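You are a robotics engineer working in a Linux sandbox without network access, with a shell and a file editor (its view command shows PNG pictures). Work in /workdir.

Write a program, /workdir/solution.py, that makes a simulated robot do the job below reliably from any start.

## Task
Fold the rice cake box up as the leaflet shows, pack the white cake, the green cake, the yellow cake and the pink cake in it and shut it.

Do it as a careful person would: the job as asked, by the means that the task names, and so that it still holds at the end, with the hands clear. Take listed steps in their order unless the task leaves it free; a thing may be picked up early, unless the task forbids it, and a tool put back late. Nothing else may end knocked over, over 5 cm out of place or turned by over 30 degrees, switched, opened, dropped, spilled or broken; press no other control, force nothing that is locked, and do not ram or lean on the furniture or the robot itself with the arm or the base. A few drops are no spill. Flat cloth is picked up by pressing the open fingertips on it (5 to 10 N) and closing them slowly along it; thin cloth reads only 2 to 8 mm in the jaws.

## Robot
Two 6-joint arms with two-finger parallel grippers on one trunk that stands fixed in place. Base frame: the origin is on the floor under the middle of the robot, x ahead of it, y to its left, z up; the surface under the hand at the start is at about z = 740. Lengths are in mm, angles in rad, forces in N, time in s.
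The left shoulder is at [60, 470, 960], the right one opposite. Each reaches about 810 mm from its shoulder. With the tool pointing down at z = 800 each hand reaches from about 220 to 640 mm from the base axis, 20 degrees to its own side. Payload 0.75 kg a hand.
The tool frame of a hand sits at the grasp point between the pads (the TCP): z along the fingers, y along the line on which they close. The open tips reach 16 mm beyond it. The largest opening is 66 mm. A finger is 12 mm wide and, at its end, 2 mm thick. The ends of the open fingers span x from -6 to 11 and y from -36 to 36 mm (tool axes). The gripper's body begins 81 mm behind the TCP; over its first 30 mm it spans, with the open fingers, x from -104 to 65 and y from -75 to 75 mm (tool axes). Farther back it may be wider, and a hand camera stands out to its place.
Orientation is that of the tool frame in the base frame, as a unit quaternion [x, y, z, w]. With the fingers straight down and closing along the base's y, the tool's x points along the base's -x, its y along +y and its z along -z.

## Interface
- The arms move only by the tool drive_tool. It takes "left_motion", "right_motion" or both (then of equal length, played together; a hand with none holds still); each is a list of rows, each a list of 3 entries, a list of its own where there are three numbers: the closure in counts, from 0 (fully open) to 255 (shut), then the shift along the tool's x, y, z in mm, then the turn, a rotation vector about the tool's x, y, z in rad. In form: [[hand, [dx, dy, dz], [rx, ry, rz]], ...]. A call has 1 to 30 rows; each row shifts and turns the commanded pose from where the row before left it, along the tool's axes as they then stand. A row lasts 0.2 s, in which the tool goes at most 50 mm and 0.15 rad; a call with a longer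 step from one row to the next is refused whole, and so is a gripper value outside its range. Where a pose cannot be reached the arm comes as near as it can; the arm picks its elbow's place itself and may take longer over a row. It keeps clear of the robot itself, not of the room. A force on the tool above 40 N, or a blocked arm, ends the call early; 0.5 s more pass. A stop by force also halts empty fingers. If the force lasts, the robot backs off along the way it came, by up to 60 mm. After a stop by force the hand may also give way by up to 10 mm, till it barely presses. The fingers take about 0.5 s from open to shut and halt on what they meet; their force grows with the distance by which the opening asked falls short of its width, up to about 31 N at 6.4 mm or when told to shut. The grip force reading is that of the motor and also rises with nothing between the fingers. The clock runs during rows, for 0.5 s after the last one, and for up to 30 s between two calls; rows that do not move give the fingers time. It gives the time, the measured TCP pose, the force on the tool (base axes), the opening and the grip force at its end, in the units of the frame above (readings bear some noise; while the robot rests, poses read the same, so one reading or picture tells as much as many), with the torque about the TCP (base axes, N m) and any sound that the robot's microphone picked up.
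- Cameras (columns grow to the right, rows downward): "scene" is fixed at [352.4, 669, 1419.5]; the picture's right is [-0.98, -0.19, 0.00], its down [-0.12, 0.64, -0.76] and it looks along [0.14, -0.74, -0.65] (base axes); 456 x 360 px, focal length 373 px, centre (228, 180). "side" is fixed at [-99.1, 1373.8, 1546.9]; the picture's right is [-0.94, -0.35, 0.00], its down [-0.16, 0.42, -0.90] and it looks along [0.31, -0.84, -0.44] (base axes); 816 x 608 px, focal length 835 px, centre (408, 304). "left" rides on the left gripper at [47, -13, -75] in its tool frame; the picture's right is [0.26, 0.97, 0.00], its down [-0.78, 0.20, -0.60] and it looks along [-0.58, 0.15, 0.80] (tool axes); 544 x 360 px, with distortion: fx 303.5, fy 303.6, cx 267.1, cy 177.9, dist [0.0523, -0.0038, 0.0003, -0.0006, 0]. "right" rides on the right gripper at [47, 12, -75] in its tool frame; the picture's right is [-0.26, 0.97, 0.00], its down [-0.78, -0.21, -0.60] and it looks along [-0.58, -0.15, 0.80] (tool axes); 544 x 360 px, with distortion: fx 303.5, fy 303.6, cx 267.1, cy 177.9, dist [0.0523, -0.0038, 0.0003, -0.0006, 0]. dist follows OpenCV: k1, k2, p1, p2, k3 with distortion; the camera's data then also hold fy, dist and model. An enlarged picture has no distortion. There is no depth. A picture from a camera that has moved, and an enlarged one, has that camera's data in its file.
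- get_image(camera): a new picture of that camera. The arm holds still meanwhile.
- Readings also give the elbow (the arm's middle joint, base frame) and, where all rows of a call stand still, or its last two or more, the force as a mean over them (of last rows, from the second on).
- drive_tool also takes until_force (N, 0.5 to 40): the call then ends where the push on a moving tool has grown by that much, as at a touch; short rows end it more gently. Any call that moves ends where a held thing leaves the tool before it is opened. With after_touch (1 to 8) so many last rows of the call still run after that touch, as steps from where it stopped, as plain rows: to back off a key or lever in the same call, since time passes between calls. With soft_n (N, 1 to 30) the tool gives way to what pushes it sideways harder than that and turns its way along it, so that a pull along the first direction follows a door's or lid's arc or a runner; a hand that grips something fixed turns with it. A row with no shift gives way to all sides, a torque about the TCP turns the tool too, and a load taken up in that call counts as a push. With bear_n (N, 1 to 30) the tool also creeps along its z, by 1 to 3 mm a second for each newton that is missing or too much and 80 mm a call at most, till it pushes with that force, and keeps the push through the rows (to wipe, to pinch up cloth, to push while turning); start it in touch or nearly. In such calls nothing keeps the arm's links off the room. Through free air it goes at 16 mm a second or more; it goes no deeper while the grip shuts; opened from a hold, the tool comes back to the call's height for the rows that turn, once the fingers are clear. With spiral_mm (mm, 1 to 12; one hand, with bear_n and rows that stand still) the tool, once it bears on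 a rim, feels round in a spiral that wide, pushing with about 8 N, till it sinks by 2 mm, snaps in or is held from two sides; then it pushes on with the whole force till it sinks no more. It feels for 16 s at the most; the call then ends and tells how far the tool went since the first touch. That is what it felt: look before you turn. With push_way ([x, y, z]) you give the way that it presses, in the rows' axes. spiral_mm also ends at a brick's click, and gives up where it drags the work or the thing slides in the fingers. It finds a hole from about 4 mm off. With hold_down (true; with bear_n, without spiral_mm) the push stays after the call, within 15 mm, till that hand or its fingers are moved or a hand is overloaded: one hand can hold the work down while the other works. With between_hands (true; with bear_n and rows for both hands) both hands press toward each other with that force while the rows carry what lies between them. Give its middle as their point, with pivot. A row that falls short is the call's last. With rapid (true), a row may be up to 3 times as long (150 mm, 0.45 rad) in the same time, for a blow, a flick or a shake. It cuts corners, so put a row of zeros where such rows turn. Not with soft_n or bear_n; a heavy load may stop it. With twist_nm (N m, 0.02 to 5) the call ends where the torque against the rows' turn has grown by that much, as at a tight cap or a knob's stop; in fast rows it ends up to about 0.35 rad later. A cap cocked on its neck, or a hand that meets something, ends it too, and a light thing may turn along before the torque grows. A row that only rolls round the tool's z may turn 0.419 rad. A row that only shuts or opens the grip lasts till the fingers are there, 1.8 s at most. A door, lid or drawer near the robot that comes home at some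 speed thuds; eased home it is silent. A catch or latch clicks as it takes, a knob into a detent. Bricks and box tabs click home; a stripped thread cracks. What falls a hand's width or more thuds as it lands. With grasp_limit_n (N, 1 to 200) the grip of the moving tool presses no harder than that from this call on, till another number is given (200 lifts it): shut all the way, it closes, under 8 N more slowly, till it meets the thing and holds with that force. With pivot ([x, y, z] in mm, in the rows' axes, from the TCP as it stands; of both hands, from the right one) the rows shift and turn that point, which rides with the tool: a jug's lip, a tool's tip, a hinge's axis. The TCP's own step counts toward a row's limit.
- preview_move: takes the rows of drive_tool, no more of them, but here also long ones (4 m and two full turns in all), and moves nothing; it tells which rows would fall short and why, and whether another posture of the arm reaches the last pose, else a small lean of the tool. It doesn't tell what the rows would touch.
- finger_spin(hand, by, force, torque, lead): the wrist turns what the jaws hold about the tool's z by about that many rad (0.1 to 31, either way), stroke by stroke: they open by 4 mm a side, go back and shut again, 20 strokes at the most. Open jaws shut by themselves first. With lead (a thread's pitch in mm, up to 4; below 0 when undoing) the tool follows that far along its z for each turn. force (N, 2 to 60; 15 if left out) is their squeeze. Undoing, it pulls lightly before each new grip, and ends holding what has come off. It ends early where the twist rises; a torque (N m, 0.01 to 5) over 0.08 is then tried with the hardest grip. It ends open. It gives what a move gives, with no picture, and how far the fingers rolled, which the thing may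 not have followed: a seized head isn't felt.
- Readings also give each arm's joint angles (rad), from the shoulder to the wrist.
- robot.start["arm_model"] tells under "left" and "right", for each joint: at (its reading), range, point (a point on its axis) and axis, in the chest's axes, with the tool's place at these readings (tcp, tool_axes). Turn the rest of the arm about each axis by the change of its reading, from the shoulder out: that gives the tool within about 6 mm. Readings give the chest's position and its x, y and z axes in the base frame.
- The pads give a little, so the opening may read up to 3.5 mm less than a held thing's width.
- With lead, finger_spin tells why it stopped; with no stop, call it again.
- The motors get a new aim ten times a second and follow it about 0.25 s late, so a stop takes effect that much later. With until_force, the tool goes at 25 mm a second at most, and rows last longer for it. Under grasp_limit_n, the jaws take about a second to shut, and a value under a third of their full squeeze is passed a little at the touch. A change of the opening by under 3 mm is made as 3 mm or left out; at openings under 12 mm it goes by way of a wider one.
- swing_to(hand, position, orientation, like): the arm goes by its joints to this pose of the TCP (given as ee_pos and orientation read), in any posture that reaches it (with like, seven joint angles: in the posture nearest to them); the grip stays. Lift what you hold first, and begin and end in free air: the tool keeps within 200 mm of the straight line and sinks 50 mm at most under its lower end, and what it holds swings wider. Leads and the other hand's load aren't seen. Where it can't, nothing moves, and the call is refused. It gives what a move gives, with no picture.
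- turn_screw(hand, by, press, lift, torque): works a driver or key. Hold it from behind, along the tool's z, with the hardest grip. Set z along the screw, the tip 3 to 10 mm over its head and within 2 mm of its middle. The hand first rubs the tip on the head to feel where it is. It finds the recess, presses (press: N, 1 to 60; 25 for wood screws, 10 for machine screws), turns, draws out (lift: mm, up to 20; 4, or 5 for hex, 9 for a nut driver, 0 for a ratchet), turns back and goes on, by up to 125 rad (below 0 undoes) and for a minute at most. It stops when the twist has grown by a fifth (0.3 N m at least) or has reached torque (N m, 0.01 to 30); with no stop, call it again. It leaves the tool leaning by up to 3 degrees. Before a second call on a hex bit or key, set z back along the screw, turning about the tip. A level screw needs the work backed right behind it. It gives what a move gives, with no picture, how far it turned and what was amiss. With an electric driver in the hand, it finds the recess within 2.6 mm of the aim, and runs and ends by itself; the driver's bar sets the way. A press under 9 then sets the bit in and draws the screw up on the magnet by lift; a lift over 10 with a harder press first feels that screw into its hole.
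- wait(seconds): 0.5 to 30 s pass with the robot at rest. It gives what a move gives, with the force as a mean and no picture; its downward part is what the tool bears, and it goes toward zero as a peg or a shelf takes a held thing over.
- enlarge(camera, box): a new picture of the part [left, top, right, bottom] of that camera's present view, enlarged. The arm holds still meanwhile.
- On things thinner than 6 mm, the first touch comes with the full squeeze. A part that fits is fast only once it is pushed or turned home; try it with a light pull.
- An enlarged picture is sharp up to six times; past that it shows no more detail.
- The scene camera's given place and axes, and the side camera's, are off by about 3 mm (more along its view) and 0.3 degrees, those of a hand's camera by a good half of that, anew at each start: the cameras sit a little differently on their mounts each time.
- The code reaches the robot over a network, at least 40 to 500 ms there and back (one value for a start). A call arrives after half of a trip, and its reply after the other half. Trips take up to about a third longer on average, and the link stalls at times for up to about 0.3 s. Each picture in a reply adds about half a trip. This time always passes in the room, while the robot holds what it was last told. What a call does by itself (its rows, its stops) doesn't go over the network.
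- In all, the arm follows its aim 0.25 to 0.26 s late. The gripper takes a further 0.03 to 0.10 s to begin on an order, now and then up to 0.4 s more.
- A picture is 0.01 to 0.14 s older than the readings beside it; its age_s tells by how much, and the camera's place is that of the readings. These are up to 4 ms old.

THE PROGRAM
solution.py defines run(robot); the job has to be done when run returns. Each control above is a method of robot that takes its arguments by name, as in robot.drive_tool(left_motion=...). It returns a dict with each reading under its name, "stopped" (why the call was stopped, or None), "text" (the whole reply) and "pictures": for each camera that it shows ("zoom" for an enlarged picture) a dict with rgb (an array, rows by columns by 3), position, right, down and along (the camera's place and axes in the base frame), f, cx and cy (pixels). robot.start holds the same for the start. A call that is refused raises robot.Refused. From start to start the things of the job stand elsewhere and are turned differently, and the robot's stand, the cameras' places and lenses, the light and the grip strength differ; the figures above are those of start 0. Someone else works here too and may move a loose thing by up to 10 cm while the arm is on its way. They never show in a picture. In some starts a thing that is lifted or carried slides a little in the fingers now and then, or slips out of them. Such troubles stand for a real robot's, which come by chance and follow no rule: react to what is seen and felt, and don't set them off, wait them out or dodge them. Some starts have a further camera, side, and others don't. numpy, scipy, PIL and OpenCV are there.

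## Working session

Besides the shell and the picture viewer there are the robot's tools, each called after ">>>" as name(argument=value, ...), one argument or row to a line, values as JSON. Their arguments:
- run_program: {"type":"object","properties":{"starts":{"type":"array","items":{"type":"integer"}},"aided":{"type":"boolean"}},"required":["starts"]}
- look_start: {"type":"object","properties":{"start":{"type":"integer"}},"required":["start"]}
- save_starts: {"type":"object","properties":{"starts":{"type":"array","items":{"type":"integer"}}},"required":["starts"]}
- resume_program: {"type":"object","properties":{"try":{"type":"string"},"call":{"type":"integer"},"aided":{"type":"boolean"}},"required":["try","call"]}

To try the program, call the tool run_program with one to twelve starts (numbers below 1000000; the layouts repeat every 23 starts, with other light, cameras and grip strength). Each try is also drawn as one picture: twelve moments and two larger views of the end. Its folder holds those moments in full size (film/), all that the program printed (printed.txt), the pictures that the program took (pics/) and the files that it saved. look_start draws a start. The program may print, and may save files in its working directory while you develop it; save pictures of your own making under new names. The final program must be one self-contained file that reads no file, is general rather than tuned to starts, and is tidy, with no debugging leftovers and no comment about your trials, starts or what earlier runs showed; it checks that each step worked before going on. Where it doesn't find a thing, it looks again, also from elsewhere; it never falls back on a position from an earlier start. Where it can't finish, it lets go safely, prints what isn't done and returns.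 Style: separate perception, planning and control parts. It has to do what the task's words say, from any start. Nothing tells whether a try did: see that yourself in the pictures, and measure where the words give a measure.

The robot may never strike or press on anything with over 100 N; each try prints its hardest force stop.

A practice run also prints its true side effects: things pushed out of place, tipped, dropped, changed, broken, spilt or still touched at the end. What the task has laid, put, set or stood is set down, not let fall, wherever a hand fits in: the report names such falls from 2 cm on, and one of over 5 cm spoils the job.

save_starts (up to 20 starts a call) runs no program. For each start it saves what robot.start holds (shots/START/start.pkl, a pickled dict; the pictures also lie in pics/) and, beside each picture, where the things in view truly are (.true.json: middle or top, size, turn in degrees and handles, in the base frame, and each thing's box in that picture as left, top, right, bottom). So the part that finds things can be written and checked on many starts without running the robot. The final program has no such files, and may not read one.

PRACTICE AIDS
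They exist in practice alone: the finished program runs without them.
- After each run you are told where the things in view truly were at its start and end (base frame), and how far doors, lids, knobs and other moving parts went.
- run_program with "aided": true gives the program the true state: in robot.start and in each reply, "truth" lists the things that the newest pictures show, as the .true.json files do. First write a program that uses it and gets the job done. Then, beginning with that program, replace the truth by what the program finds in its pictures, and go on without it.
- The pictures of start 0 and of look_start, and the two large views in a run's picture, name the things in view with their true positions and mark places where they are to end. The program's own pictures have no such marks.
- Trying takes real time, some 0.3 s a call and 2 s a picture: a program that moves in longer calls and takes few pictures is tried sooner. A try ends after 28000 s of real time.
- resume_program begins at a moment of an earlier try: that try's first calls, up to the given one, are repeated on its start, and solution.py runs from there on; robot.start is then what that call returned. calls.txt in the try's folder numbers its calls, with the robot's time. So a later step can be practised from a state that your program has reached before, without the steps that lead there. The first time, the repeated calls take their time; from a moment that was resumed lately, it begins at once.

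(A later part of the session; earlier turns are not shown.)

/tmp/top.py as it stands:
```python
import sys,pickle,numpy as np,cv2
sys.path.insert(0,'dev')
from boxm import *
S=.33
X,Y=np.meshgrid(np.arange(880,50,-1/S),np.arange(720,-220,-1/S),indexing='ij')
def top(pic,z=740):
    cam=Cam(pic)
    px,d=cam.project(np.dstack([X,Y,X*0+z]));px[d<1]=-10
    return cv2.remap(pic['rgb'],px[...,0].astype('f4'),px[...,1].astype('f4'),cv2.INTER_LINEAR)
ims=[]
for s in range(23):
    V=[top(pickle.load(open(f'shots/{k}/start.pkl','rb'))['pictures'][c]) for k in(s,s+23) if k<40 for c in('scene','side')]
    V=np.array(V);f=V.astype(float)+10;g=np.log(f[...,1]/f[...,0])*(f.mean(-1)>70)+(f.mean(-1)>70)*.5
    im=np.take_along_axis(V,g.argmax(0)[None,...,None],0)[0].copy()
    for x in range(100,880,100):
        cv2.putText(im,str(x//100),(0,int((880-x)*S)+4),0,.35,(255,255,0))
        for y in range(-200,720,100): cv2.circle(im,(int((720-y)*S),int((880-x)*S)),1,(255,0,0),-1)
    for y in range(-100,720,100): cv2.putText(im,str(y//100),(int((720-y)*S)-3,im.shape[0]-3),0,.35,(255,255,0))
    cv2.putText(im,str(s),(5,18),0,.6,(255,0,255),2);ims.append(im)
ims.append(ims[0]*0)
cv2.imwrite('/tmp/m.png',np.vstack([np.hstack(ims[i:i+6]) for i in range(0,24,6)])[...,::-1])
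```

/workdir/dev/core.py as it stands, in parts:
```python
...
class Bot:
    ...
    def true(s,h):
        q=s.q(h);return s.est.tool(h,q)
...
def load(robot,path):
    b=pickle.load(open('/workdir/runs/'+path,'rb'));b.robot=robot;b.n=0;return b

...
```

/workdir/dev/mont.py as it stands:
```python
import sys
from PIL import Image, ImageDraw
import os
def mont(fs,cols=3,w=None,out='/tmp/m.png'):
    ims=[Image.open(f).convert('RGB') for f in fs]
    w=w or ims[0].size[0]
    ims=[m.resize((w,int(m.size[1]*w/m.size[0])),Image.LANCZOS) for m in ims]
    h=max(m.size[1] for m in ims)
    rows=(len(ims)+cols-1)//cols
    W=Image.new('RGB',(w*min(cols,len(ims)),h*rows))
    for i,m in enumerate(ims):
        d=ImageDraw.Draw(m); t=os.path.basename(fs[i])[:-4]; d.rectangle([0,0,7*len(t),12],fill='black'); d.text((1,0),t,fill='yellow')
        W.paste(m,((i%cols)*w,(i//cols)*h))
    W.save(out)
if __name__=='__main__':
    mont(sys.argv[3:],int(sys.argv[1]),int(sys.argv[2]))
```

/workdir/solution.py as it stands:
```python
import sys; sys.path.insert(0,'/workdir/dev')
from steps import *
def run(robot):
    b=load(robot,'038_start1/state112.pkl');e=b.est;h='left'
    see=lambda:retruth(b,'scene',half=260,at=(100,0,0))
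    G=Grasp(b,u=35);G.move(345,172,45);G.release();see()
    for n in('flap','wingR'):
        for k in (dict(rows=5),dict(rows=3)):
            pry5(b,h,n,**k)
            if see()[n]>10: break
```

```bash
cd /workdir; cat dev/steps.py; cat dev/dry.py; cat dev/last.sh
```

```text
from core import *
UP=A(0,0,1)
def closure(gap): return int(round(np.clip(255*(1-gap/66),0,255)))
def wrench(f,at=np.zeros(3)): return np.r_[f,np.cross(at,f)]
def calibrate(b,h,L):
    sh=b.kin[h].pt[1]
    for p,tilt,side,yaw in L:
        p=A(*p);rad=unit((p-sh)*A(1,1,0));tan=np.cross([0,0,1],rad)
        R=rot(tan,-tilt)@rot(rad,side)@rot([0,0,1],yaw)@DOWN
        b.drive(step=45,turn=.14,learn=.7,**{h:[(p,R)]});b.look(h)
class Crease:
    """world frame of a crease: hinge point, outward direction, the hand's choice of y"""
    def __init__(s,b,hinge,out,r,flip=1):
        s.H=b.W(*hinge,1.5);s.o=b.D(*out,0);s.r=r;s.flip=flip;s.pitch=0
    def e(s,t): t=np.radians(t);return np.cos(t)*s.o+np.sin(t)*UP
    def R(s,lean): return frame(-s.e(90+lean),s.flip*s.e(lean))@rot([0,1,0],s.pitch)
def pry(b,h,c,d=12,N=16,S=8,top=40,turn=.07):
    a=c.H-d*c.o+1.5*UP;l0=-1.5;mid=a+33*c.e(l0)
    travel(b,lift=20,**{h:(mid+30*UP,c.R(l0),0)})
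    b.drive(learn=.8,**{h:[(mid+8*UP,)]});b.drive(learn=.8,**{h:[(mid+6*UP,)]});b.show(h,'over')
    gap=lambda l:c.r*np.sqrt(1-((1.5+d*np.sin(np.radians(l))+1.5)/c.r)**2)+d*np.cos(np.radians(l))
    pose=lambda l,g:(a+gap(l)/2*c.e(l),c.R(l),g,wrench(-N*UP,-gap(l)/2*c.e(l)))
    b.drive(step=4,fstep=4,**{h:[(mid,),(mid,None,None,wrench(-N*UP,-33*c.o))]});b.show(h,'pressed')
    b.arm[h].grip=255;b.drive(hold=5,grasp_limit_n=S,**{h:[pose(l0,255)]});b.show(h,'shut')
    b.drive(turn=turn,**{h:[pose(l,255) for l in np.linspace(l0,top,11)[1:]]});b.show(h,'pried')
def fingers(b,h,tag=''):
    tag=(tag,(b.est.box()[:3,:3].T@np.array(b.r[h+'_ft_torque'])*1000).round().astype(int).tolist())
    T=inv(b.est.box())@b.true(h);g=b.r[h+'_finger_gap']
    log(b.n,tag,'+',tf(T,[0,g/2,TIP]),'-',tf(T,[0,-g/2,TIP]),'gap',g,'grip',b.r[h+'_grip_force'],'F',b.est.box()[:3,:3].T@np.array(b.r.get(h+'_mean force',b.r[h+'_wrist_force'])))
def retruth(b,cam='side',**k):
    b.look(cam,fit=False,**k);c,yaw,_,ang=truth_state(b.truth['things'] if isinstance(b.truth,dict) else b.truth)
    e=b.est;d=np.radians(yaw)-e.x[5];e.set_box(c[0],c[1],yaw,2,1)
    for n,a in ang.items(): e.set_angle(n,a,1)
    return e.angles()
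def overfold(b,h,c,t0,top,depth=14,start=48,back=90):
    edge=lambda t:c.H+c.r*c.e(t)
    R=c.R(start-90);n=c.e(start-90);g=30
    depth=min(depth,(c.r*np.sin(np.radians(t0))-4)/np.sin(np.radians(start-4.5)))
    B=edge(t0)+1.5*c.e(t0-90)-depth*c.e(start-4.5)
    mid=B+2.5*n-g/2*n
    travel(b,lift=10,**{h:(mid+25*c.e(start)+10*UP,R,closure(g))})
    b.drive(learn=.8,**{h:[(mid+14*c.e(start),)]});b.drive(step=8,hold=1,**{h:[(mid,)]});fingers(b,h,'under')
    g1=3+depth*np.tan(np.radians(start-t0))*.8
    b.drive(step=6,**{h:[(B-g1/2*n,None,closure(g1+4))]})
    rp=c.r-depth;b.arm[h].grip=255
    b.drive(step=6,grasp_limit_n=8,hold=2,**{h:[(edge(t)-depth*c.e(start),) for t in np.linspace(t0,start,5)[1:]]});fingers(b,h,'pinched')
    b.look('side',at=tf(inv(b.est.box()),c.H),half=90,fit=False)
    b.drive(turn=.149,grasp_limit_n=20,hold=1,**{h:[(c.H+rp*c.e(t),c.R(t-90)) for t in np.linspace(start,top,12)[1:]]});fingers(b,h,'over')
    b.look('side',at=tf(inv(b.est.box()),c.H),half=90,fit=False)
    b.drive(turn=.149,**{h:[(c.H+rp*c.e(t),c.R(t-90)) for t in np.linspace(top,back,7)[1:]]});fingers(b,h,'back')
    b.arm[h].grip=closure(25);b.drive(hold=1,**{h:[(None,)]});b.drive(learn=.7,**{h:[(c.H+(c.r+25)*c.e(back),)]})
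def radial(b,h,p): return unit((p-b.kin[h].pt[1])*A(1,1,0))
def leaning(b,h,p,tilt,flip=1):
    rad=radial(b,h,p);tan=np.cross(UP,rad);t=np.radians(tilt)
    return frame(np.sin(t)*rad-np.cos(t)*UP,flip*tan)
def hold_base(b,h,u,v,tilt=30,N=14,grip=0):
    p=b.W(u,v,3+1.5+5.5*np.sin(np.radians(tilt)));R=leaning(b,h,p,tilt)
    travel(b,lift=20,**{h:(p+60*UP,R,grip)})
    b.drive(learn=.8,**{h:[(p+10*UP,)]})
    b.drive(step=5,fstep=4,**{h:[(p-1.5*UP,),(None,None,None,-N*UP)]});b.show(h,'holding')
def let_go(b,h,up=70):
    p=b.tip(h);b.drive(fstep=8,**{h:[(p,None,None,0),(p+up*UP,)]})
def truth_ang(b): return truth_state(b.truth['things'] if isinstance(b.truth,dict) else b.truth)[3]
def carry(b,x,y,deg,h='left',wall='sideL',u=0):
    s=1 if wall=='sideL' else -1;c=Crease(b,(u,86.5*s),(0,s),49.3,s);t=b.est.angles()[wall];p=c.H+28*c.e(t);R=c.R(t-90)
    travel(b,lift=15,**{h:(c.H+75*c.e(t),R,closure(40))});b.drive(learn=.8,**{h:[(c.H+58*c.e(t),)]});b.drive(step=15,learn=.6,**{h:[(p,)]})
    b.arm[h].grip=255;b.drive(hold=4,grasp_limit_n=25,**{h:[(None,)]});fingers(b,h,'pinched')
    B=b.est.box();X=b.est.x;x0=A(X[0],X[1],np.degrees(X[5]));G=inv(B)@pose4(R,p);W=[]
    for k in np.linspace(0,1,9)[1:]:
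        T=box_T(*(x0+k*(A(x,y,deg)-x0)))@G;W.append((T[:3,3]+2*UP,T[:3,:3]))
    G0=inv(b.true(h))@B
    b.drive(step=15,turn=.07,learn=.8,**{h:W});b.drive(hold=1,**{h:[(T[:3,3],)]})
    B=b.true(h)@G0;b.est.set_box(B[0,3],B[1,3],np.degrees(np.arctan2(B[1,0],B[0,0])),5,3)
    b.arm[h].grip=closure(40);b.drive(hold=1,**{h:[(None,)]});b.drive(learn=.6,**{h:[(T[:3,3]+60*UP,)]})
def pry2(b,h,c,N=18,S=13,top=32,turn=.05):
    d=min(14,62-c.r);a=c.H-d*c.o+1.5*UP;l0=-2;mid=a+33*c.e(l0)
    travel(b,lift=20,**{h:(mid+35*UP,c.R(l0),0)})
    b.drive(learn=.8,**{h:[(mid+8*UP,)]});b.drive(learn=.8,**{h:[(mid+6*UP,)]})
    gap=lambda l:c.r*np.sqrt(1-((3+d*np.sin(np.radians(l)))/c.r)**2)+d*np.cos(np.radians(l))
    pose=lambda l,g,n=N,k=1:(a+gap(l)/2*c.e(l),c.R(l),g,wrench(-n*UP,-k*gap(l)/2*c.e(l)))
    b.drive(step=4,fstep=4,**{h:[(mid,),(mid,None,None,wrench(-10*UP,-10*c.o))]})
    b.arm[h].grip=255;b.drive(hold=4,grasp_limit_n=4,**{h:[pose(l0,255,10,.3)]});fingers(b,h,'touch')
    b.drive(fstep=4,**{h:[pose(l0,255,N,.8)]})
    b.drive(hold=2,grasp_limit_n=S,**{h:[pose(l0,255,N,.8)]});fingers(b,h,'shut')
    b.drive(turn=turn,**{h:[pose(l,255) for l in np.linspace(l0,top,11)[1:]]});fingers(b,h,'pried');held=b.r[h+'_finger_gap']>c.r-6
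    b.arm[h].grip=0;p,R=b.tip(h),b.true(h)[:3,:3]
    b.drive(fstep=8,**{h:[(p,R,0,0),(p+8*UP+4*c.o,),(p+40*UP+10*c.o,c.R(10))]});return held
def sweep(b,h,c,t0,top,lean=10,push=3):
    R=c.R(-lean);f=c.e(90-lean-4.5);mid=lambda B:B-33*c.e(-lean)
    def tip(t,depth=12):
        C=c.H+c.r*c.e(t)+1.5*c.e(t-90)
        if t>=85.5-lean: return C-depth*c.e(t)
        return C-min(depth,(C[2]-740.5)/f[2])*f
    p0=tip(t0)
    travel(b,lift=15,**{h:(mid(p0+7*c.o+25*UP),R,0)});b.drive(learn=.8,**{h:[(mid(p0+7*c.o+5*UP),)]})
    low=(p0[2]<743)*3*UP
    b.drive(step=4,hold=1,**{h:[(mid(p0+6*c.o),None,None,-low),(mid(p0),None,None,-low),(None,None,None,-push*c.o-low)]});fingers(b,h,'engaged')
    s0=np.linalg.norm(c.H+c.r*c.e(t0)+1.5*c.e(t0-90)-p0)
    T=np.arange(t0+8,top+7.9,8).clip(0,top);W=[]
    for t in T:
        w=np.clip((50-t)/25,0,1);F=-push*w*c.e(t)+1.5*c.e(t+90)
        W.append((mid(tip(t,s0+(12-s0)*np.clip((t-25)/35,0,1))),None,None,F))
    b.drive(step=9,hold=2,**{h:W});fingers(b,h,'over');b.look('scene',at=tf(inv(b.est.box()),c.H),half=110,fit=False)
    b.drive(step=20,**{h:[(mid(tip(t)),None,None,0) for t in (min(top,130),90)]+[(mid(c.H+c.r*c.e(55)+10*c.o),),(mid(c.H+c.r*c.e(55)+10*c.o+35*UP),)]})
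sind=lambda a:np.sin(np.radians(a));cosd=lambda a:np.cos(np.radians(a))
def clamp_angle(r,d,l): return 94.5+l+np.degrees(np.arcsin(np.clip((d*cosd(l+4.5)-1.5*sind(l+4.5)-1.2)/r,-1,1)))
def clamp_gap(r,d,l):
    t=min(clamp_angle(r,d,l),175);return (d*sind(t)+1.5*cosd(t)+1.5)/max(sind(t-l),.3)
def path_cost(b,h,poses):
    try: q=solve(b,h,*poses[0])
    except RuntimeError: return 1e3
    Q=[]
    for p,R in poses:
        q,e=b.est.joints(h,pose4(R,p-R[:,2]*TIP),q);Q.append(q)
        if e>1: return 1e3
    Q=np.degrees(Q);return max(0,25-np.abs(Q[:,4]).min())*3+max(0,35-Q[:,2].min())*2
def choose_pitch(b,h,c,poses):
    cost={}
    for c.pitch in (0,8,-8,16,-16,24,-24): cost[c.pitch]=path_cost(b,h,poses())+abs(c.pitch)
    c.pitch=min(cost,key=cost.get);log('pitch',c.pitch,cost[c.pitch])
def fold(b,h,c,t0,target=160,lmax=45,dmax=42):
    r=c.r;d=min(dmax,62-r*cosd(t0));a=c.H-d*c.o+1.5*UP;l0=-2 if t0<12 else 0;mid=a+33*c.e(l0)
    L=next((l for l in range(15,lmax) if clamp_angle(r,d,l)>=target),lmax)
    choose_pitch(b,h,c,lambda:[(a+(33-l*.3)*c.e(l),c.R(l)) for l in np.linspace(0,L,8)]);a=a+5.5*abs(sind(c.pitch))*UP;mid=a+33*c.e(l0)
    S=13 if t0<3 else 8;N=18 if t0<3 else 13
    pose=lambda l,g,grip=255,n=N,k=1:(a+g/2*c.e(l),c.R(l),grip,wrench(-n*UP,-k*g/2*c.e(l)))
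    top=max(r*sind(t0),10)+12
    travel(b,lift=15,**{h:(mid+(top+10)*UP,c.R(l0),0)})
    b.drive(learn=.8,**{h:[(mid+top*UP,)]});b.drive(learn=.8,step=15,**{h:[(mid+6*UP,)]})
    b.drive(step=4,fstep=4,**{h:[(mid,),pose(l0,66,0,10,.3 if t0<12 else 1)]})
    if t0<42:
        s=(r*sind(t0)-1.5*cosd(t0)-1.5)-(d+r*cosd(t0))*sind(l0)
        stuck=lambda l:d*cosd(l)+np.sqrt(max(r*r-(s+1.5*cosd(l)+d*sind(l))**2,0))-s*.08
        b.arm[h].grip=255;b.drive(hold=3,grasp_limit_n=4,**{h:[pose(l0,stuck(l0),255,10,.3 if t0<12 else 1)]});fingers(b,h,'touch')
        b.drive(fstep=4,**{h:[pose(l0,stuck(l0),k=.8)]})
        ls=np.linspace(l0,L,5)
        for la,lb in zip(ls,ls[1:]):
            g=b.r[h+'_finger_gap'];closed=g<stuck(la)-8
            if closed and t0<15: break
            model=(lambda l:clamp_gap(r,d,l)+(g-clamp_gap(r,d,la))*(lb-l)/(lb-la)) if closed else stuck
            b.drive(turn=.06,grasp_limit_n=S,**{h:[pose(l,model(l)) for l in np.linspace(la,lb,4)[1:]]});fingers(b,h,f'l={lb:.0f} stuck {stuck(lb):.0f} clamp {clamp_gap(r,d,lb):.0f}')
    else:
        ge=clamp_gap(r,d,L);K=14
        b.drive(turn=.1,grasp_limit_n=10,**{h:[pose(L*min(1,k/K/.6),66+(ge-66)*k/K,closure(66+(ge-66)*k/K)) for k in range(1,K+1)]});fingers(b,h,f'd={d:.0f} L={L} ge={ge:.0f}')
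        b.arm[h].grip=255;b.drive(hold=1,**{h:[(None,)]});fingers(b,h,'clamp')
    b.look('scene',at=tf(inv(b.est.box()),c.H),half=110,fit=False)
    l=np.degrees(np.arctan2(b.aim(h)[1][:,1]@UP*c.flip,b.aim(h)[1][:,1]@c.o*c.flip));g=b.r[h+'_finger_gap']
    b.drive(turn=.149,fstep=8,grasp_limit_n=200,**{h:[pose(l*(1-k),g+(66-g)*k,closure(g+(66-g)*k),8) for k in np.linspace(0,1,8)[1:]]+[(mid+4*UP+2*c.o,c.R(0),0,0),(mid+(r+20)*UP+6*c.o,)]})
def ear(b,name,top=158,h='left',rho=45,back=95):
    P=b.est.poses();s=1 if name[-1]=='L' else -1;f=-1 if name[0]=='f' else 1;S=P['side'+name[-1]]
    up=S[:3,1]*s;n=S[:3,2];H=tf(S,[f*78.2,s*(86.5+30),1.5]);a0=b.est.angles()[name]
    e=lambda a:f*S[:3,0]*cosd(a)+n*sind(a)
    best=None
    for flip in(1,-1):
        poses=[(H+rho*e(a),frame(-up,flip*e(a+90))) for a in np.linspace(a0,top,12)]
        c=path_cost(b,h,poses)
        if c<1e3: c+=np.abs(solve(b,h,*poses[0])-b.arm[h].q)[5]
        if best is None or c<best[0]: best=(c,flip)
    flip=best[1];pose=lambda a,z=0:(H+rho*e(a)+z*up,frame(-up,flip*e(a+90)))
    travel(b,lift=10,**{h:(*pose(a0,45),closure(36))});b.drive(learn=.8,**{h:[pose(a0,28)]});b.drive(step=15,learn=.6,**{h:[pose(a0)]})
    b.arm[h].grip=255;b.drive(hold=2,grasp_limit_n=200,**{h:[(None,)]});g=b.r[h+'_finger_gap']
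    b.drive(turn=.149,hold=1,**{h:[pose(a) for a in np.linspace(a0,top,22)[1:]]});b.show(h,f'{name} gap {g}')
    b.look('scene',at=tf(inv(b.est.box()),H),half=130,fit=False)
    b.drive(turn=.149,**{h:[pose(a) for a in np.linspace(top,back,9)[1:]]})
    b.arm[h].grip=closure(30);b.drive(learn=.6,**{h:[(None,),(None,),pose(back,45)]})
class Grasp:
    """the left hand pinching the left wall"""
    def __init__(s,b,u=10,h='left',upright=90):
        s.b=b;s.h=h;c=Crease(b,(u,86.5),(0,1),49.3);t=b.est.angles()['sideL']
        travel(b,lift=15,**{h:(c.H+75*c.e(t),c.R(t-90),closure(40))});b.drive(learn=.8,**{h:[(c.H+58*c.e(t),)]});b.drive(step=15,learn=.6,**{h:[(c.H+26*c.e(t),)]})
        b.arm[h].grip=255;b.drive(hold=2,grasp_limit_n=200,**{h:[(None,)]});b.drive(**{h:[(c.H+26*c.e(upright),c.R(upright-90))]});fingers(b,h,'pinched')
        s.G=inv(b.est.box())@pose4(c.R(upright-90),c.H+26*c.e(upright));b.est.set_angle('sideL',upright,2)
    def at(s,B,lift=0): T=B@s.G;return (T[:3,3]+lift*UP,T[:3,:3])
    def pitched(s,deg): return s.at(s.b.est.box()@about(A(0,0,0,0,np.radians(deg),0),A(81.5,0,0)))
    def move(s,*goal):
        b=s.b;X=b.est.x;x0=A(X[0],X[1],np.degrees(X[5]));G0=inv(b.true(s.h))@b.est.box()
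        b.drive(step=15,turn=.07,learn=.8,**{s.h:[s.at(box_T(*(x0+k*(A(*goal)-x0))),1.5) for k in np.linspace(0,1,5)[1:]]});b.drive(hold=1,**{s.h:[s.at(box_T(*goal))]})
        B=b.true(s.h)@G0;b.est.set_box(B[0,3],B[1,3],np.degrees(np.arctan2(B[1,0],B[0,0])),4,2)
    def release(s):
        b=s.b;h=s.h;b.arm[h].grip=closure(36);b.drive(learn=.6,**{h:[(None,),(None,),(b.aim(h)[0]+60*UP,)]})
def front_pose(b,u,z,lam,g,p,v,finger):
    y=b.D(cosd(lam),0,sind(lam));zt=b.D(sind(lam),0,-cosd(lam))*cosd(p)+b.D(0,1,0)*sind(p)
    return (b.W(u,v,z+5.5*sind(p))-finger*g/2*y,frame(zt,-y),closure(g))
def front1(b,G,p=15,v=-42,h='right'):
    P=lambda u,z,lam=10,g=66:front_pose(b,u,z,lam,g,p,v,-1)
    b.drive(hold=1,turn=.05,left=[G.pitched(5)])
    travel(b,lift=10,right=P(-198,70));b.drive(learn=.8,right=[P(-198,20)]);b.drive(learn=.5,right=[P(-196,8)]);b.look('side',at=(-120,0,20),half=130,fit=False)
    b.drive(step=6,right=[P(-183,12),P(-173,29),P(-158,50)],left=[G.pitched(5),G.pitched(3),G.pitched(0)]);b.look('side',at=(-120,0,20),half=130,fit=False)
    b.drive(step=10,right=[P(-138,64,14),P(-110,72,18,56),P(-80,72,22,46),P(-58,62,25,40),P(-48,52,25,40)]);fingers(b,h);b.look('side',at=(-80,0,20),half=130,fit=False)
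    b.drive(step=20,right=[P(-58,66,25,40),P(-90,80,22,46),P(-145,80,15),P(-150,115,15)])
def front2(b,p=15,v=-42,h='right'):
    P=lambda u,z,lam,g:front_pose(b,u,z,lam,g,p,v,1)
    b.drive(learn=.8,right=[P(-145,115,22,45),P(-145,66,22,45)])
    b.drive(step=10,right=[P(-100,68,22,45),P(-70,66,22,45),P(-48,57,18,45)]);fingers(b,h);b.look('side',at=(-80,0,20),half=130,fit=False)
    b.drive(step=5,hold=1,right=[P(-46,44,14,40),P(-51,30,8,33.5)]);fingers(b,h);b.look('side',at=(-80,0,20),half=130,fit=False)
    b.drive(step=4,hold=1,right=[P(-60,20,3,24),P(-70,16,0,13.5)]);fingers(b,h);b.look('side',at=(-80,0,20),half=130,fit=False)
    b.arm[h].grip=255;b.drive(hold=3,right=[(None,)]);fingers(b,h);b.look('side',at=(-80,0,20),half=130,fit=False)
    b.arm[h].grip=closure(40);b.drive(hold=2,right=[(None,)]);T=b.aim(h);b.drive(right=[(T[0]-70*T[1][:,2],)])
def regrasp(b,h='left'):
    G=Grasp.__new__(Grasp);G.b=b;G.h=h;p,R=b.aim(h);G.G=inv(b.est.box())@pose4(R,p);return G
def ev(t): return A(-cosd(t),sind(t))
def front1(b,G,p=17,v=-42,h='right',see=True):
    P=lambda q,lam=10,g=66:front_pose(b,*q,lam,g,p,v,-1)
    look=lambda:see and b.look('side',at=(-100,0,30),half=140,fit=False)
    H=A(-81.8,1.5);T=A(-81.8,50.5);I=A(-74.7,50.5)
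    b.drive(hold=1,turn=.05,left=[G.pitched(8)])
    travel(b,lift=10,right=P((-198,70)));b.drive(learn=.8,right=[P((-196,22))]);b.drive(learn=.5,right=[P((-190,9))])
    def at(t):
        lam=np.interp(t,(31,61),(10,24));return P(H+105*ev(t)-(30-t/25)*ev(85.5-lam)+1.5*ev(t-90),lam,np.interp(t,(37,61),(66,46)))
    b.drive(step=6,right=[P((-178,9)),at(21),at(25)],left=[G.pitched(8),G.pitched(3),G.pitched(0)]);look()
    b.drive(step=10,right=[at(t) for t in range(31,62,6)]);look()
    b.drive(step=10,right=[P(H+78*ev(t),24,46) for t in(70,78,86,94)]);look()
    b.drive(step=8,right=[P(T+r*ev(t),24,46) for t,r in((120,31),(135,33),(150,36),(165,39))]);look()
    b.drive(step=8,right=[P(I+r*ev(t),24,46) for t,r in((180,34),(195,35),(205,36))]);fingers(b,h);look()
    b.drive(step=20,right=[P(q,24,46) for q in((-42,52),(-50,68),(-75,80),(-110,76),(-145,72),(-150,115))])
def front2(b,p=21,v=-45,h='right',du=3):
    P=lambda q,lam,g,F=0:(*front_pose(b,q[0]+du,q[1],lam,g,p,v,1),-F*UP)
    look=lambda:b.look('scene',at=(-70,0,25),half=120,fit=False)
    I=A(-74.7,50.5)
    def on(t,lam,F,r=39,slack=2):
        q=I+r*ev(t)+1.5*ev(t-90);return P(q,lam,(q[0]+83.3+slack)/cosd(lam),F)
    b.drive(learn=.8,right=[P((-145,118),22,50),P((-145,72),22,50)])
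    b.drive(step=10,right=[P((-110,74),23,56),P((-82,77),25,60),P((-58,75),25,60),P((-44,64),25,62),on(180,22,0,slack=7)])
    b.drive(step=5,hold=1,right=[on(195,17,3),on(210,12,6),on(220,8,6)]);fingers(b,h);look()
    b.drive(step=4,hold=1,right=[on(230,4,5),on(240,0,5),on(248,0,4)]);fingers(b,h);look()
    M=lambda lam,F=0:(P((-70,15),lam,13)[0],P((-70,15),lam,13)[1],255,-F*UP)
    b.arm[h].grip=255;b.drive(hold=1,right=[M(0,2)]);fingers(b,h)
    b.drive(hold=1,turn=.05,right=[M(8)]);fingers(b,h);look()
    b.drive(hold=1,turn=.05,right=[M(-2,3)]);fingers(b,h);look()
    b.arm[h].grip=closure(40);b.drive(hold=2,right=[(None,None,None,0)]);T=b.aim(h);b.drive(right=[(T[0]-70*T[1][:,2],)])
CREASES={'sideL':((0,86.5),(0,1),49.3),'sideR':((0,-86.5),(0,-1),49.3),'wingL':((221,82),(0,1),41.6),'wingR':((221,-82),(0,-1),41.6),'flap':((283.5,0),(1,0),40.8)}
def crease(b,h,name):
    c=Crease(b,*CREASES[name]);c.name=name;rad=radial(b,h,c.H)
    c.flip=1 if np.cross(rad,c.o)[2]>0 else -1;return c
def over(b,h,name,dd,l0=0,height=62):
    """hover over a crease, look, and give the refreshed crease"""
    c=crease(b,h,name);mid=c.H+(33-dd)*c.o
    travel(b,lift=20,**{h:(mid+height*UP,c.R(l0),0)});b.look(h);return crease(b,h,name)
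def pry3(b,h,name,N=19,S=8,top=40,turn=.149):
    r=CREASES[name][2];d=(66-r)*.58;l0=-3.1;c=over(b,h,name,d,l0);a=c.H-d*c.o+1.5*UP;mid=a+33*c.e(l0)
    b.drive(learn=.8,**{h:[(mid+12*UP,c.R(l0))]});b.drive(learn=.8,**{h:[(mid+8*UP,)]})
    gap=lambda l:c.r*np.sqrt(1-((3+d*sind(l))/c.r)**2)+d*cosd(l)
    pose=lambda l,g,n=N,k=1:(a+gap(l)/2*c.e(l),c.R(l),g,wrench(-n*UP,-k*gap(l)/2*c.e(l)))
    b.drive(step=4,fstep=5,**{h:[(mid,),(mid,None,None,wrench(-N*UP,-13*c.o))]});fingers(b,h,'pressed')
    b.arm[h].grip=255;b.drive(hold=5,grasp_limit_n=S,**{h:[pose(l0,255,N,.45)]});fingers(b,h,f'shut ({gap(l0):.0f})')
    if b.r[h+'_finger_gap']>r:
        n=int(np.ceil(np.radians(top-l0)/turn))
        b.drive(turn=.149,fstep=9,**{h:[pose(l,255,np.interp(l,(10,top),(N,9))) for l in np.linspace(l0,top,n+1)[1:]]});fingers(b,h,f'pried (gap {gap(top):.0f})')
    p,R=b.tip(h),b.true(h)[:3,:3];g=b.arm[h].grip=closure(b.r[h+'_finger_gap']+3)
    b.drive(fstep=8,turn=.149,**{h:[(p+3*UP,R,g,0),(p+25*UP,),(p+60*UP+10*c.o,c.R(10),0)]})
def squeeze(b,h,name,target=165,lmax=45,N=13,S=9):
    r=CREASES[name][2];t0=b.est.angles()[name];d=min(42,58-r*cosd(t0));c=over(b,h,name,d,0,max(62,r*sind(t0)+25));a=c.H-d*c.o+1.5*UP;mid=a+33*c.o
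    L=next((l for l in range(15,lmax) if clamp_angle(r,d,l)>=target),lmax);ge=clamp_gap(r,d,L)
    pose=lambda l,g,grip,n=N:(a+g/2*c.e(l),c.R(l),grip,wrench(-n*UP,-g/2*c.e(l)))
    b.drive(learn=.8,step=15,**{h:[(mid+(r*sind(t0)+10)*UP,c.R(0))]});b.drive(learn=.8,step=15,**{h:[(mid+6*UP,)]})
    b.drive(step=4,fstep=4,**{h:[(mid,),pose(0,66,0)]})
    g1=d+r*cosd(t0);ls=np.linspace(0,1,15)[1:];gs=np.interp(ls,(0,.15,.5,1),(66,g1,g1*.8,ge))
    b.drive(turn=.1,grasp_limit_n=S,hold=1,**{h:[pose(L*min(1,k/.65),g,closure(g),np.interp(k,(.2,.65),(N,8))) for k,g in zip(ls,gs)]});fingers(b,h,f'd={d:.0f} L={L} ge={ge:.0f}')
    b.arm[h].grip=255;b.drive(hold=2,**{h:[(None,)]});fingers(b,h,'clamp')
    b.look('side',at=tf(inv(b.est.box()),c.H),half=90,fit=False)
    g=b.r[h+'_finger_gap']
    b.drive(turn=.149,fstep=8,grasp_limit_n=200,**{h:[pose(L*(1-k),g+(66-g)*k,closure(g+(66-g)*k),6) for k in np.linspace(0,1,8)[1:]]+[(mid+4*UP+2*c.o,c.R(0),0,0),(mid+(r+20)*UP+6*c.o,)]})
def pry4(b,h,name,N=24,S=18,top=36,rows=2,l0=-3.1,k0=.4,wait=1):
    r=CREASES[name][2];d=min(66-r-6,18);c=over(b,h,name,d,l0);a=c.H-d*c.o+1.5*UP;mid=a+33*c.e(l0)
    b.drive(learn=.8,**{h:[(mid+12*UP,c.R(l0))]});b.drive(learn=.8,**{h:[(mid+8*UP,)]})
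    gap=lambda l:c.r*np.sqrt(1-((3+d*sind(l))/c.r)**2)+d*cosd(l)
    pose=lambda l,g,n=N,k=1:(a+gap(l)/2*c.e(l),c.R(l),g,wrench(-n*UP,-k*gap(l)/2*c.e(l)))
    b.drive(step=4,fstep=5,**{h:[(mid,),(mid,None,None,wrench(-N*UP,-13*c.o))]})
    b.arm[h].grip=255;b.drive(hold=2,grasp_limit_n=8,**{h:[pose(l0,255,N,k0)]});g0=b.r[h+'_finger_gap']
    if g0>r:
        b.drive(turn=.45,step=100,fstep=30,grasp_limit_n=S,rapid=rows<5,**{h:[pose(l0,255,N,k0)]*wait+[pose(l,255,np.interp(l,(15,top),(N,12))) for l in np.linspace(l0,top,rows+1)[1:]]})
    log(f'{name} N={N} S={S} rows={rows} gap0 {g0} ({gap(l0):.0f}) end',b.r[h+'_finger_gap'],f'({gap(top):.0f})',b.r[h+'_grip_force'])
    p,R=b.tip(h),b.true(h)[:3,:3];g=b.arm[h].grip=closure(b.r[h+'_finger_gap']+3)
    b.drive(fstep=8,turn=.149,**{h:[(p+3*UP,R,g,0),(p+25*UP,),(p+60*UP+10*c.o,c.R(10),0)]})
def pry5(b,h,name,N=24,top=36,rows=5,l0=-3.1,k0=.4,over0=5,over1=11):
    r=CREASES[name][2];d=min(66-r-6,18);c=over(b,h,name,d,l0);a=c.H-d*c.o+1.5*UP;mid=a+33*c.e(l0)
    b.drive(learn=.8,**{h:[(mid+12*UP,c.R(l0))]});b.drive(learn=.8,**{h:[(mid+8*UP,)]})
    gap=lambda l:c.r*np.sqrt(1-((3+d*sind(l))/c.r)**2)+d*cosd(l)
    pose=lambda l,g,n=N,k=1:(a+gap(l)/2*c.e(l),c.R(l),g,wrench(-n*UP,-k*gap(l)/2*c.e(l)))
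    b.drive(step=4,fstep=5,**{h:[(mid,),(mid,None,None,wrench(-N*UP,-13*c.o))]})
    b.arm[h].grip=255;b.drive(hold=2,grasp_limit_n=8,**{h:[pose(l0,255,N,k0)]});g0=b.r[h+'_finger_gap']
    if g0>r:
        G=lambda l:closure(g0+gap(l)-gap(l0)-np.interp(l,(l0,top),(over0,over1)));b.arm[h].grip=G(l0)
        b.drive(turn=.45,step=100,fstep=30,grasp_limit_n=200,rapid=rows<5,**{h:[pose(l0,G(l0),N,k0)]+[pose(l,G(l),np.interp(l,(15,top),(N,16))) for l in np.linspace(l0,top,rows+1)[1:]]})
        log(f'{name} N={N} rows={rows} gap0 {g0} ({gap(l0):.0f}) end',b.r[h+'_finger_gap'],f'(asked {66*(1-G(top)/255):.0f})',b.r[h+'_grip_force']);fingers(b,h)
        b.look('side',at=tf(inv(b.est.box()),c.H),half=70,fit=False)
    p,R=b.tip(h),b.true(h)[:3,:3];g=b.arm[h].grip=closure(b.r[h+'_finger_gap']+3)
    b.drive(fstep=8,turn=.149,**{h:[(p+3*UP,R,g,0),(p+25*UP,),(p+60*UP+10*c.o,c.R(10),0)]})
"""dry run of solution.py on a perfect follower"""
import sys,os,runpy;sys.path.insert(0,'/workdir/dev');os.makedirs('/tmp/dry',exist_ok=True);os.chdir('/tmp/dry');open('log.txt','w')
import core;from core import *
def call(s,name,**k):
    s.n+=1
    return dict(stopped=None,text='',pictures={})
old=Bot.drive
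def drive(s,**k):
    hs=[h for h in HANDS if h in k];k['learn']=0
    s.trace=[];r=old(s,**k)
    for h in HANDS: s.r[h+'_joint angles']=np.insert(s.arm[h].q,2,0)
    for h in hs:
        G=[gaps(s,h,qq[h],s.arm[h].grip,qq.get('left' if h=='right' else 'right')) for qq in s.trace]
        m={a:min(g[a] for g in G) for a in G[0]};Q=np.degrees([qq[h] for qq in s.trace])
        if m['stand']<10 or m['table']<2 or m['arm']<12 or np.abs(Q[:,4]).min()<12: print('WARN',s.n,sys._getframe(1).f_code.co_name,sys._getframe(1).f_lineno,h,{a:round(v) for a,v in m.items()},'q5min',np.abs(Q[:,4]).min().round(),Q[-1].round())
    s.rows=getattr(s,'rows',0)+len(s.trace);return r
import steps;steps.retruth=lambda b,*a,**k:{n:max(v,7) for n,v in b.est.angles().items()};steps.fingers=lambda *a:None
Bot.call=call;Bot.drive=drive;Bot.look=lambda s,*a,**k:None;Bot.mark=lambda s:None;Bot.learn=lambda *a:None
runpy.run_path('/workdir/solution.py')['run'](None)
print(''.join(l for l in open('log.txt') if l.startswith('!!')),'dry ok')
#!/bin/bash
# last.sh [cols] [width]: log and montage of the newest run
cd /workdir; d=$(ls -d runs/* | tail -1); echo $d $(tail -1 $d/calls.txt); cat $d/log.txt; rm -f /tmp/m.png
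ls $d/v*.png >/dev/null 2>&1 && python3 dev/mont.py ${1:-3} ${2:-456} $d/v*.png
true
```

View /workdir/start0/pics/000_side.png

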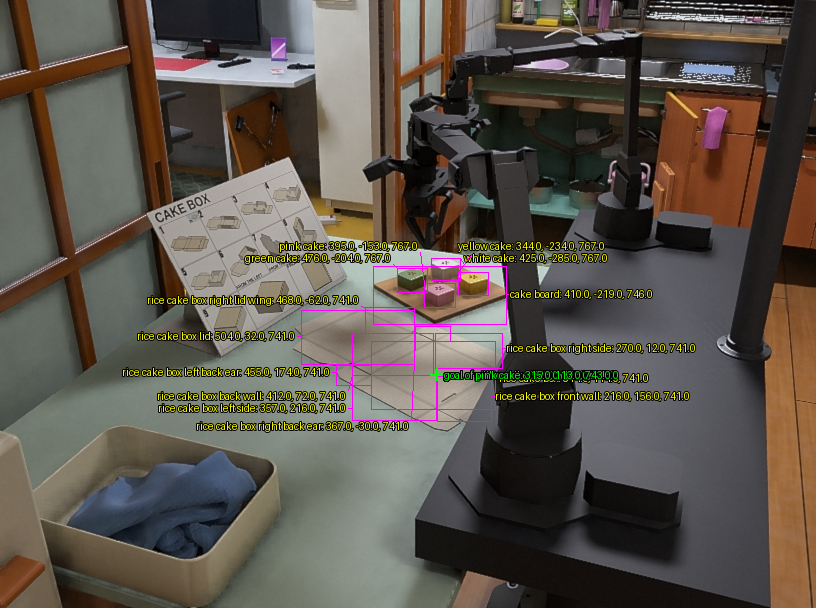

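View /workdir/start0/pics/000_scene.png

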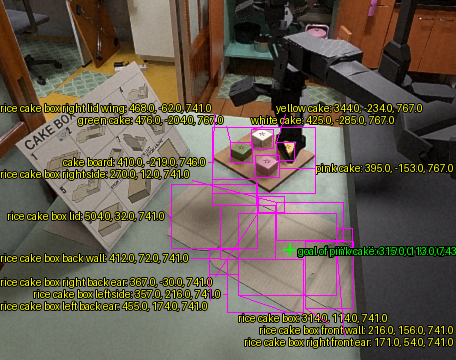

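```bash
cd /workdir; python3 dev/top.py; ls /tmp/*.png | head -30; cat dev/top.py; cat start0/pics/000_scene.true.json 2>/dev/null | head -c 3000; ls shots/0 shots/0/pics
```

```text
/tmp/m.png
import sys,pickle,json;sys.path.insert(0,'/workdir/dev')
from boxm import *
X0,X1,Y0,Y1,S=60,900,-380,680,3.6
xs=np.arange(X1,X0,-S);ys=np.arange(Y1,Y0,-S);G=np.stack(np.meshgrid(xs,ys,indexing='ij'),-1);G=np.dstack([G,np.full(G.shape[:2],740.)])
ims=[]
for s in range(23):
    st=pickle.load(open(f'shots/{s}/start.pkl','rb'));c=Cam(st['pictures']['scene']);px,z=c.project(G)
    im=cv2.remap(c.rgb,px[...,0].astype('f4'),px[...,1].astype('f4'),cv2.INTER_LINEAR)
    T=json.load(open(f'shots/{s}/pics/000_scene.true.json'))['things'];cen,yaw,_,_=truth_state(T);B=box_T(cen[0],cen[1],yaw)
    P=lambda p:(int((Y1-p[1])/S),int((X1-p[0])/S))
    for n in NAMES: cv2.polylines(im,[np.array([P(tf(B,[*q,0])) for q in PANELS[n]['poly']])],True,(255,0,255),1)
    cv2.line(im,P((180,600)),P((180,-380)),(255,255,0),1);cv2.circle(im,P((60,-470)),int(700/S),(0,0,255),1)
    cv2.putText(im,f'{s}: {cen[0]:.0f},{cen[1]:.0f},{yaw:.0f}',(3,14),0,.5,(255,0,0),2);ims.append(im)
ims.append(ims[0]*0)
cv2.imwrite('/tmp/m.png',np.vstack([np.hstack(ims[i:i+6]) for i in range(0,24,6)])[...,::-1])
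shots/0:
pics
start.pkl

shots/0/pics:
000_left.json
000_left.png
000_left.true.json
000_right.json
000_right.png
000_right.true.json
000_scene.json
000_scene.png
000_scene.true.json
000_side.json
000_side.png
000_side.true.json
```

View /tmp/m.png

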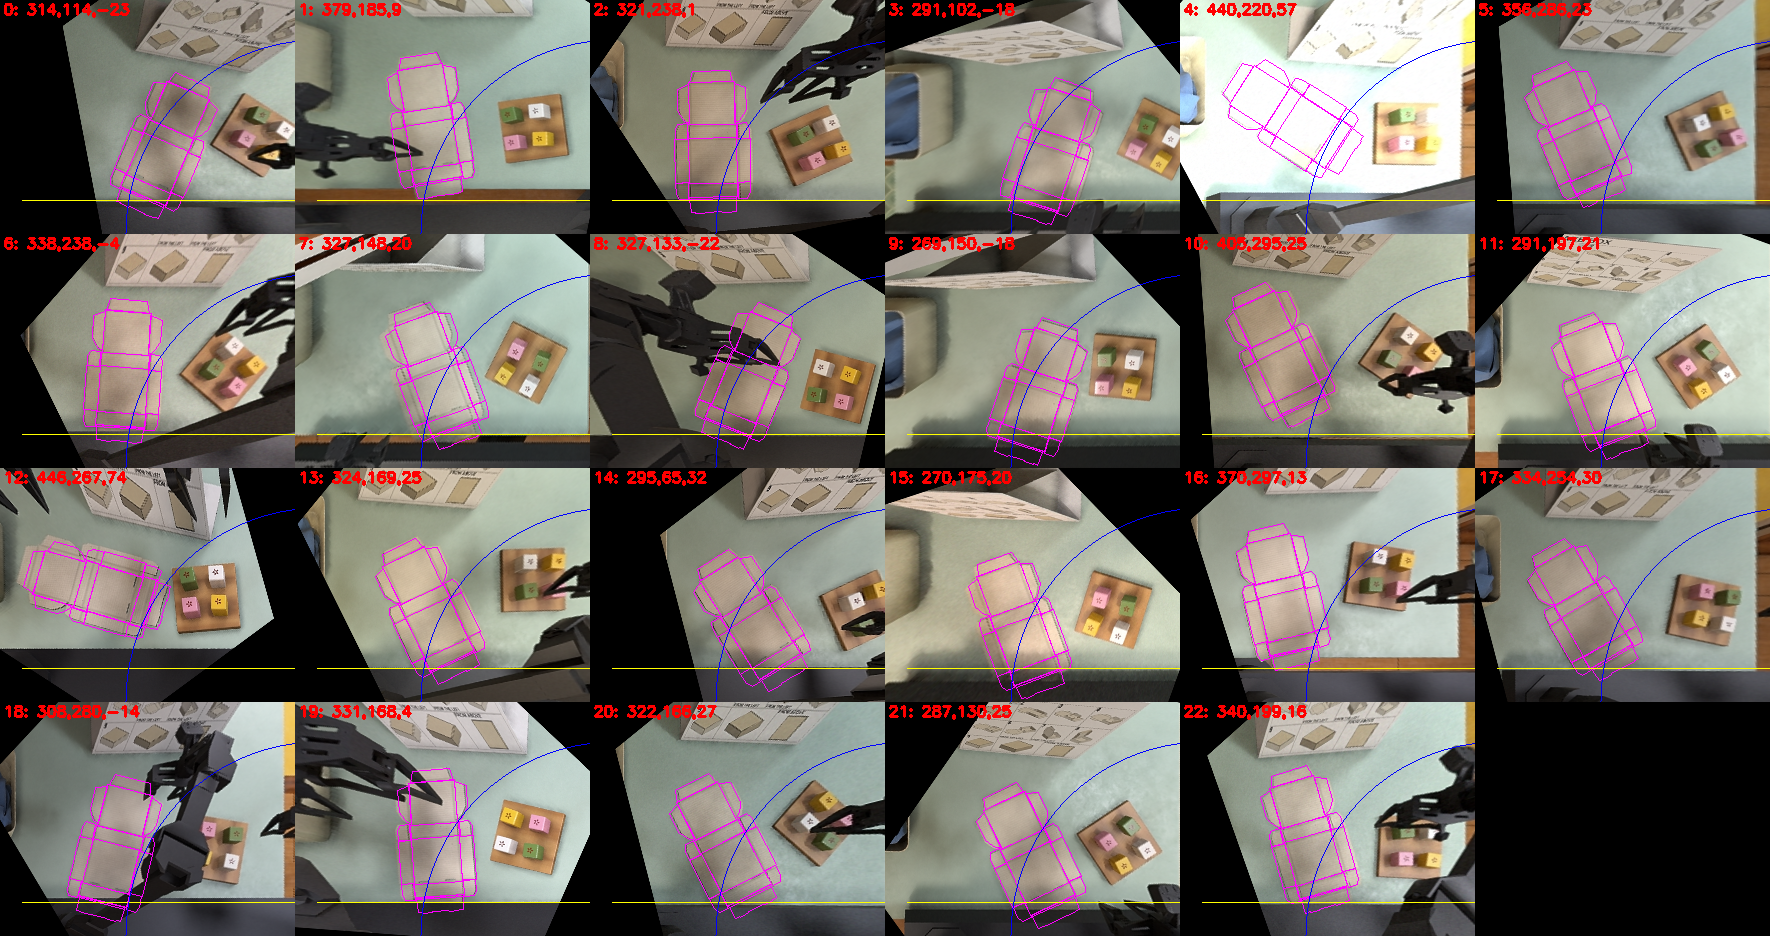

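```bash
cd /workdir; ls runs; ls runs/001*/ runs/001*/pics runs/002*/pics pics | head -80; python3 - <<'E'
import json
T=json.load(open('shots/0/pics/000_side.true.json'))
for t in T['things']: print({k:v for k,v in t.items() if k!='box'})
print([k for k in T])
E
```

```text
003_start2
004_start2
005_start0
006_start10
007_start14
008_start14
009_start14
010_start14
011_start14
012_start14
013_start14
014_start14
015_start14
016_start1
017_start1
018_start1
019_start1
020_start1
021_start1
022_start1
023_start1
024_start1
025_start1
026_start1
027_start1
028_start1
029_start1
030_start1
031_start1
032_start1
033_start1
034_start1
035_start1
036_start1
037_start1
038_start1
039_start1
040_start1
041_start1
042_start1
pics:
{'name': 'rice cake box', 'centre': [314.0, 114.0, 741.0], 'size': [173.0, 163.0, 3.0], 'yaw': -113.0, 'tilt': 0, 'foot_top_z': [740.0, 743.0]}
{'name': 'white cake', 'centre': [425.0, -285.0, 767.0], 'size': [50.0, 48.0, 30.0], 'yaw': 56.0, 'tilt': 0, 'foot_top_z': [752.0, 782.0]}
{'name': 'rice cake box inside', 'top': [315.0, 113.0, 743.0], 'size': [146.0, 126.0], 'yaw': -113.0}
{'name': 'green cake', 'centre': [476.0, -204.0, 767.0], 'size': [50.0, 48.0, 30.0], 'yaw': 64.0, 'tilt': 0, 'foot_top_z': [752.0, 782.0]}
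{'name': 'yellow cake', 'centre': [344.0, -234.0, 767.0], 'size': [50.0, 48.0, 30.0], 'yaw': 52.0, 'tilt': 0, 'foot_top_z': [752.0, 782.0]}
{'name': 'pink cake', 'centre': [395.0, -153.0, 767.0], 'size': [50.0, 48.0, 30.0], 'yaw': 60.0, 'tilt': 0, 'foot_top_z': [752.0, 782.0]}
{'name': 'rice cake box back wall', 'centre': [412.0, 72.0, 741.0], 'moves': 'turns', 'axis': [-0.39, -0.92, 0.0], 'pivot': [389.0, 82.0, 741.0], 'now': -0.0, 'shut_open': [90.0, 0.0]}
{'name': 'rice cake box right side', 'centre': [270.0, 12.0, 741.0], 'moves': 'turns', 'axis': [-0.92, 0.39, 0.0], 'pivot': [280.0, 34.0, 741.0], 'now': 0.0, 'shut_open': [90.0, 0.0]}
{'name': 'rice cake box right back ear', 'centre': [367.0, -30.0, 741.0], 'handles': [[388.0, -34.0, 741.0]], 'moves': 'turns', 'axis': [-0.39, -0.92, 0.0], 'pivot': [342.0, -20.0, 741.0], 'now': 0.0, 'shut_open': [90.0, 0.0]}
{'name': 'cake board', 'centre': [410.0, -219.0, 746.0], 'size': [220.0, 220.0, 12.0], 'yaw': 58.0, 'tilt': 0, 'foot_top_z': [740.0, 752.0]}
{'name': 'rice cake box left side', 'centre': [357.0, 216.0, 741.0], 'moves': 'turns', 'axis': [0.92, -0.39, 0.0], 'pivot': [348.0, 193.0, 741.0], 'now': 0.0, 'shut_open': [90.0, 0.0]}
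{'name': 'rice cake box front wall', 'centre': [216.0, 156.0, 741.0], 'moves': 'turns', 'axis': [0.39, 0.92, 0.0], 'pivot': [239.0, 146.0, 741.0], 'now': -0.0, 'shut_open': [90.0, 0.0]}
{'name': 'rice cake box left back ear', 'centre': [455.0, 174.0, 741.0], 'handles': [[470.0, 157.0, 741.0]], 'moves': 'turns', 'axis': [-0.39, -0.92, 0.0], 'pivot': [430.0, 186.0, 741.0], 'now': 0.0, 'shut_open': [90.0, 0.0]}
{'name': 'rice cake box lid', 'centre': [504.0, 32.0, 741.0], 'moves': 'turns', 'axis': [-0.39, -0.92, 0.0], 'pivot': [434.0, 62.0, 741.0], 'now': 0.0, 'shut_open': [90.0, 0.0]}
{'name': 'rice cake box right front ear', 'centre': [171.0, 54.0, 741.0], 'handles': [[152.0, 67.0, 741.0]], 'moves': 'turns', 'axis': [0.39, 0.92, 0.0], 'pivot': [198.0, 42.0, 741.0], 'now': -0.0, 'shut_open': [90.0, 0.0]}
{'name': 'rice cake box right lid wing', 'centre': [468.0, -62.0, 741.0], 'handles': [[472.0, -79.0, 741.0]], 'moves': 'turns', 'axis': [-0.92, 0.39, 0.0], 'pivot': [472.0, -43.0, 741.0], 'now': 0.0, 'shut_open': [90.0, 0.0]}
['time_s', 'things']ls: cannot access 'runs/001*/': No such file or directory
ls: cannot access 'runs/001*/pics': No such file or directory
ls: cannot access 'runs/002*/pics': No such file or directory
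```

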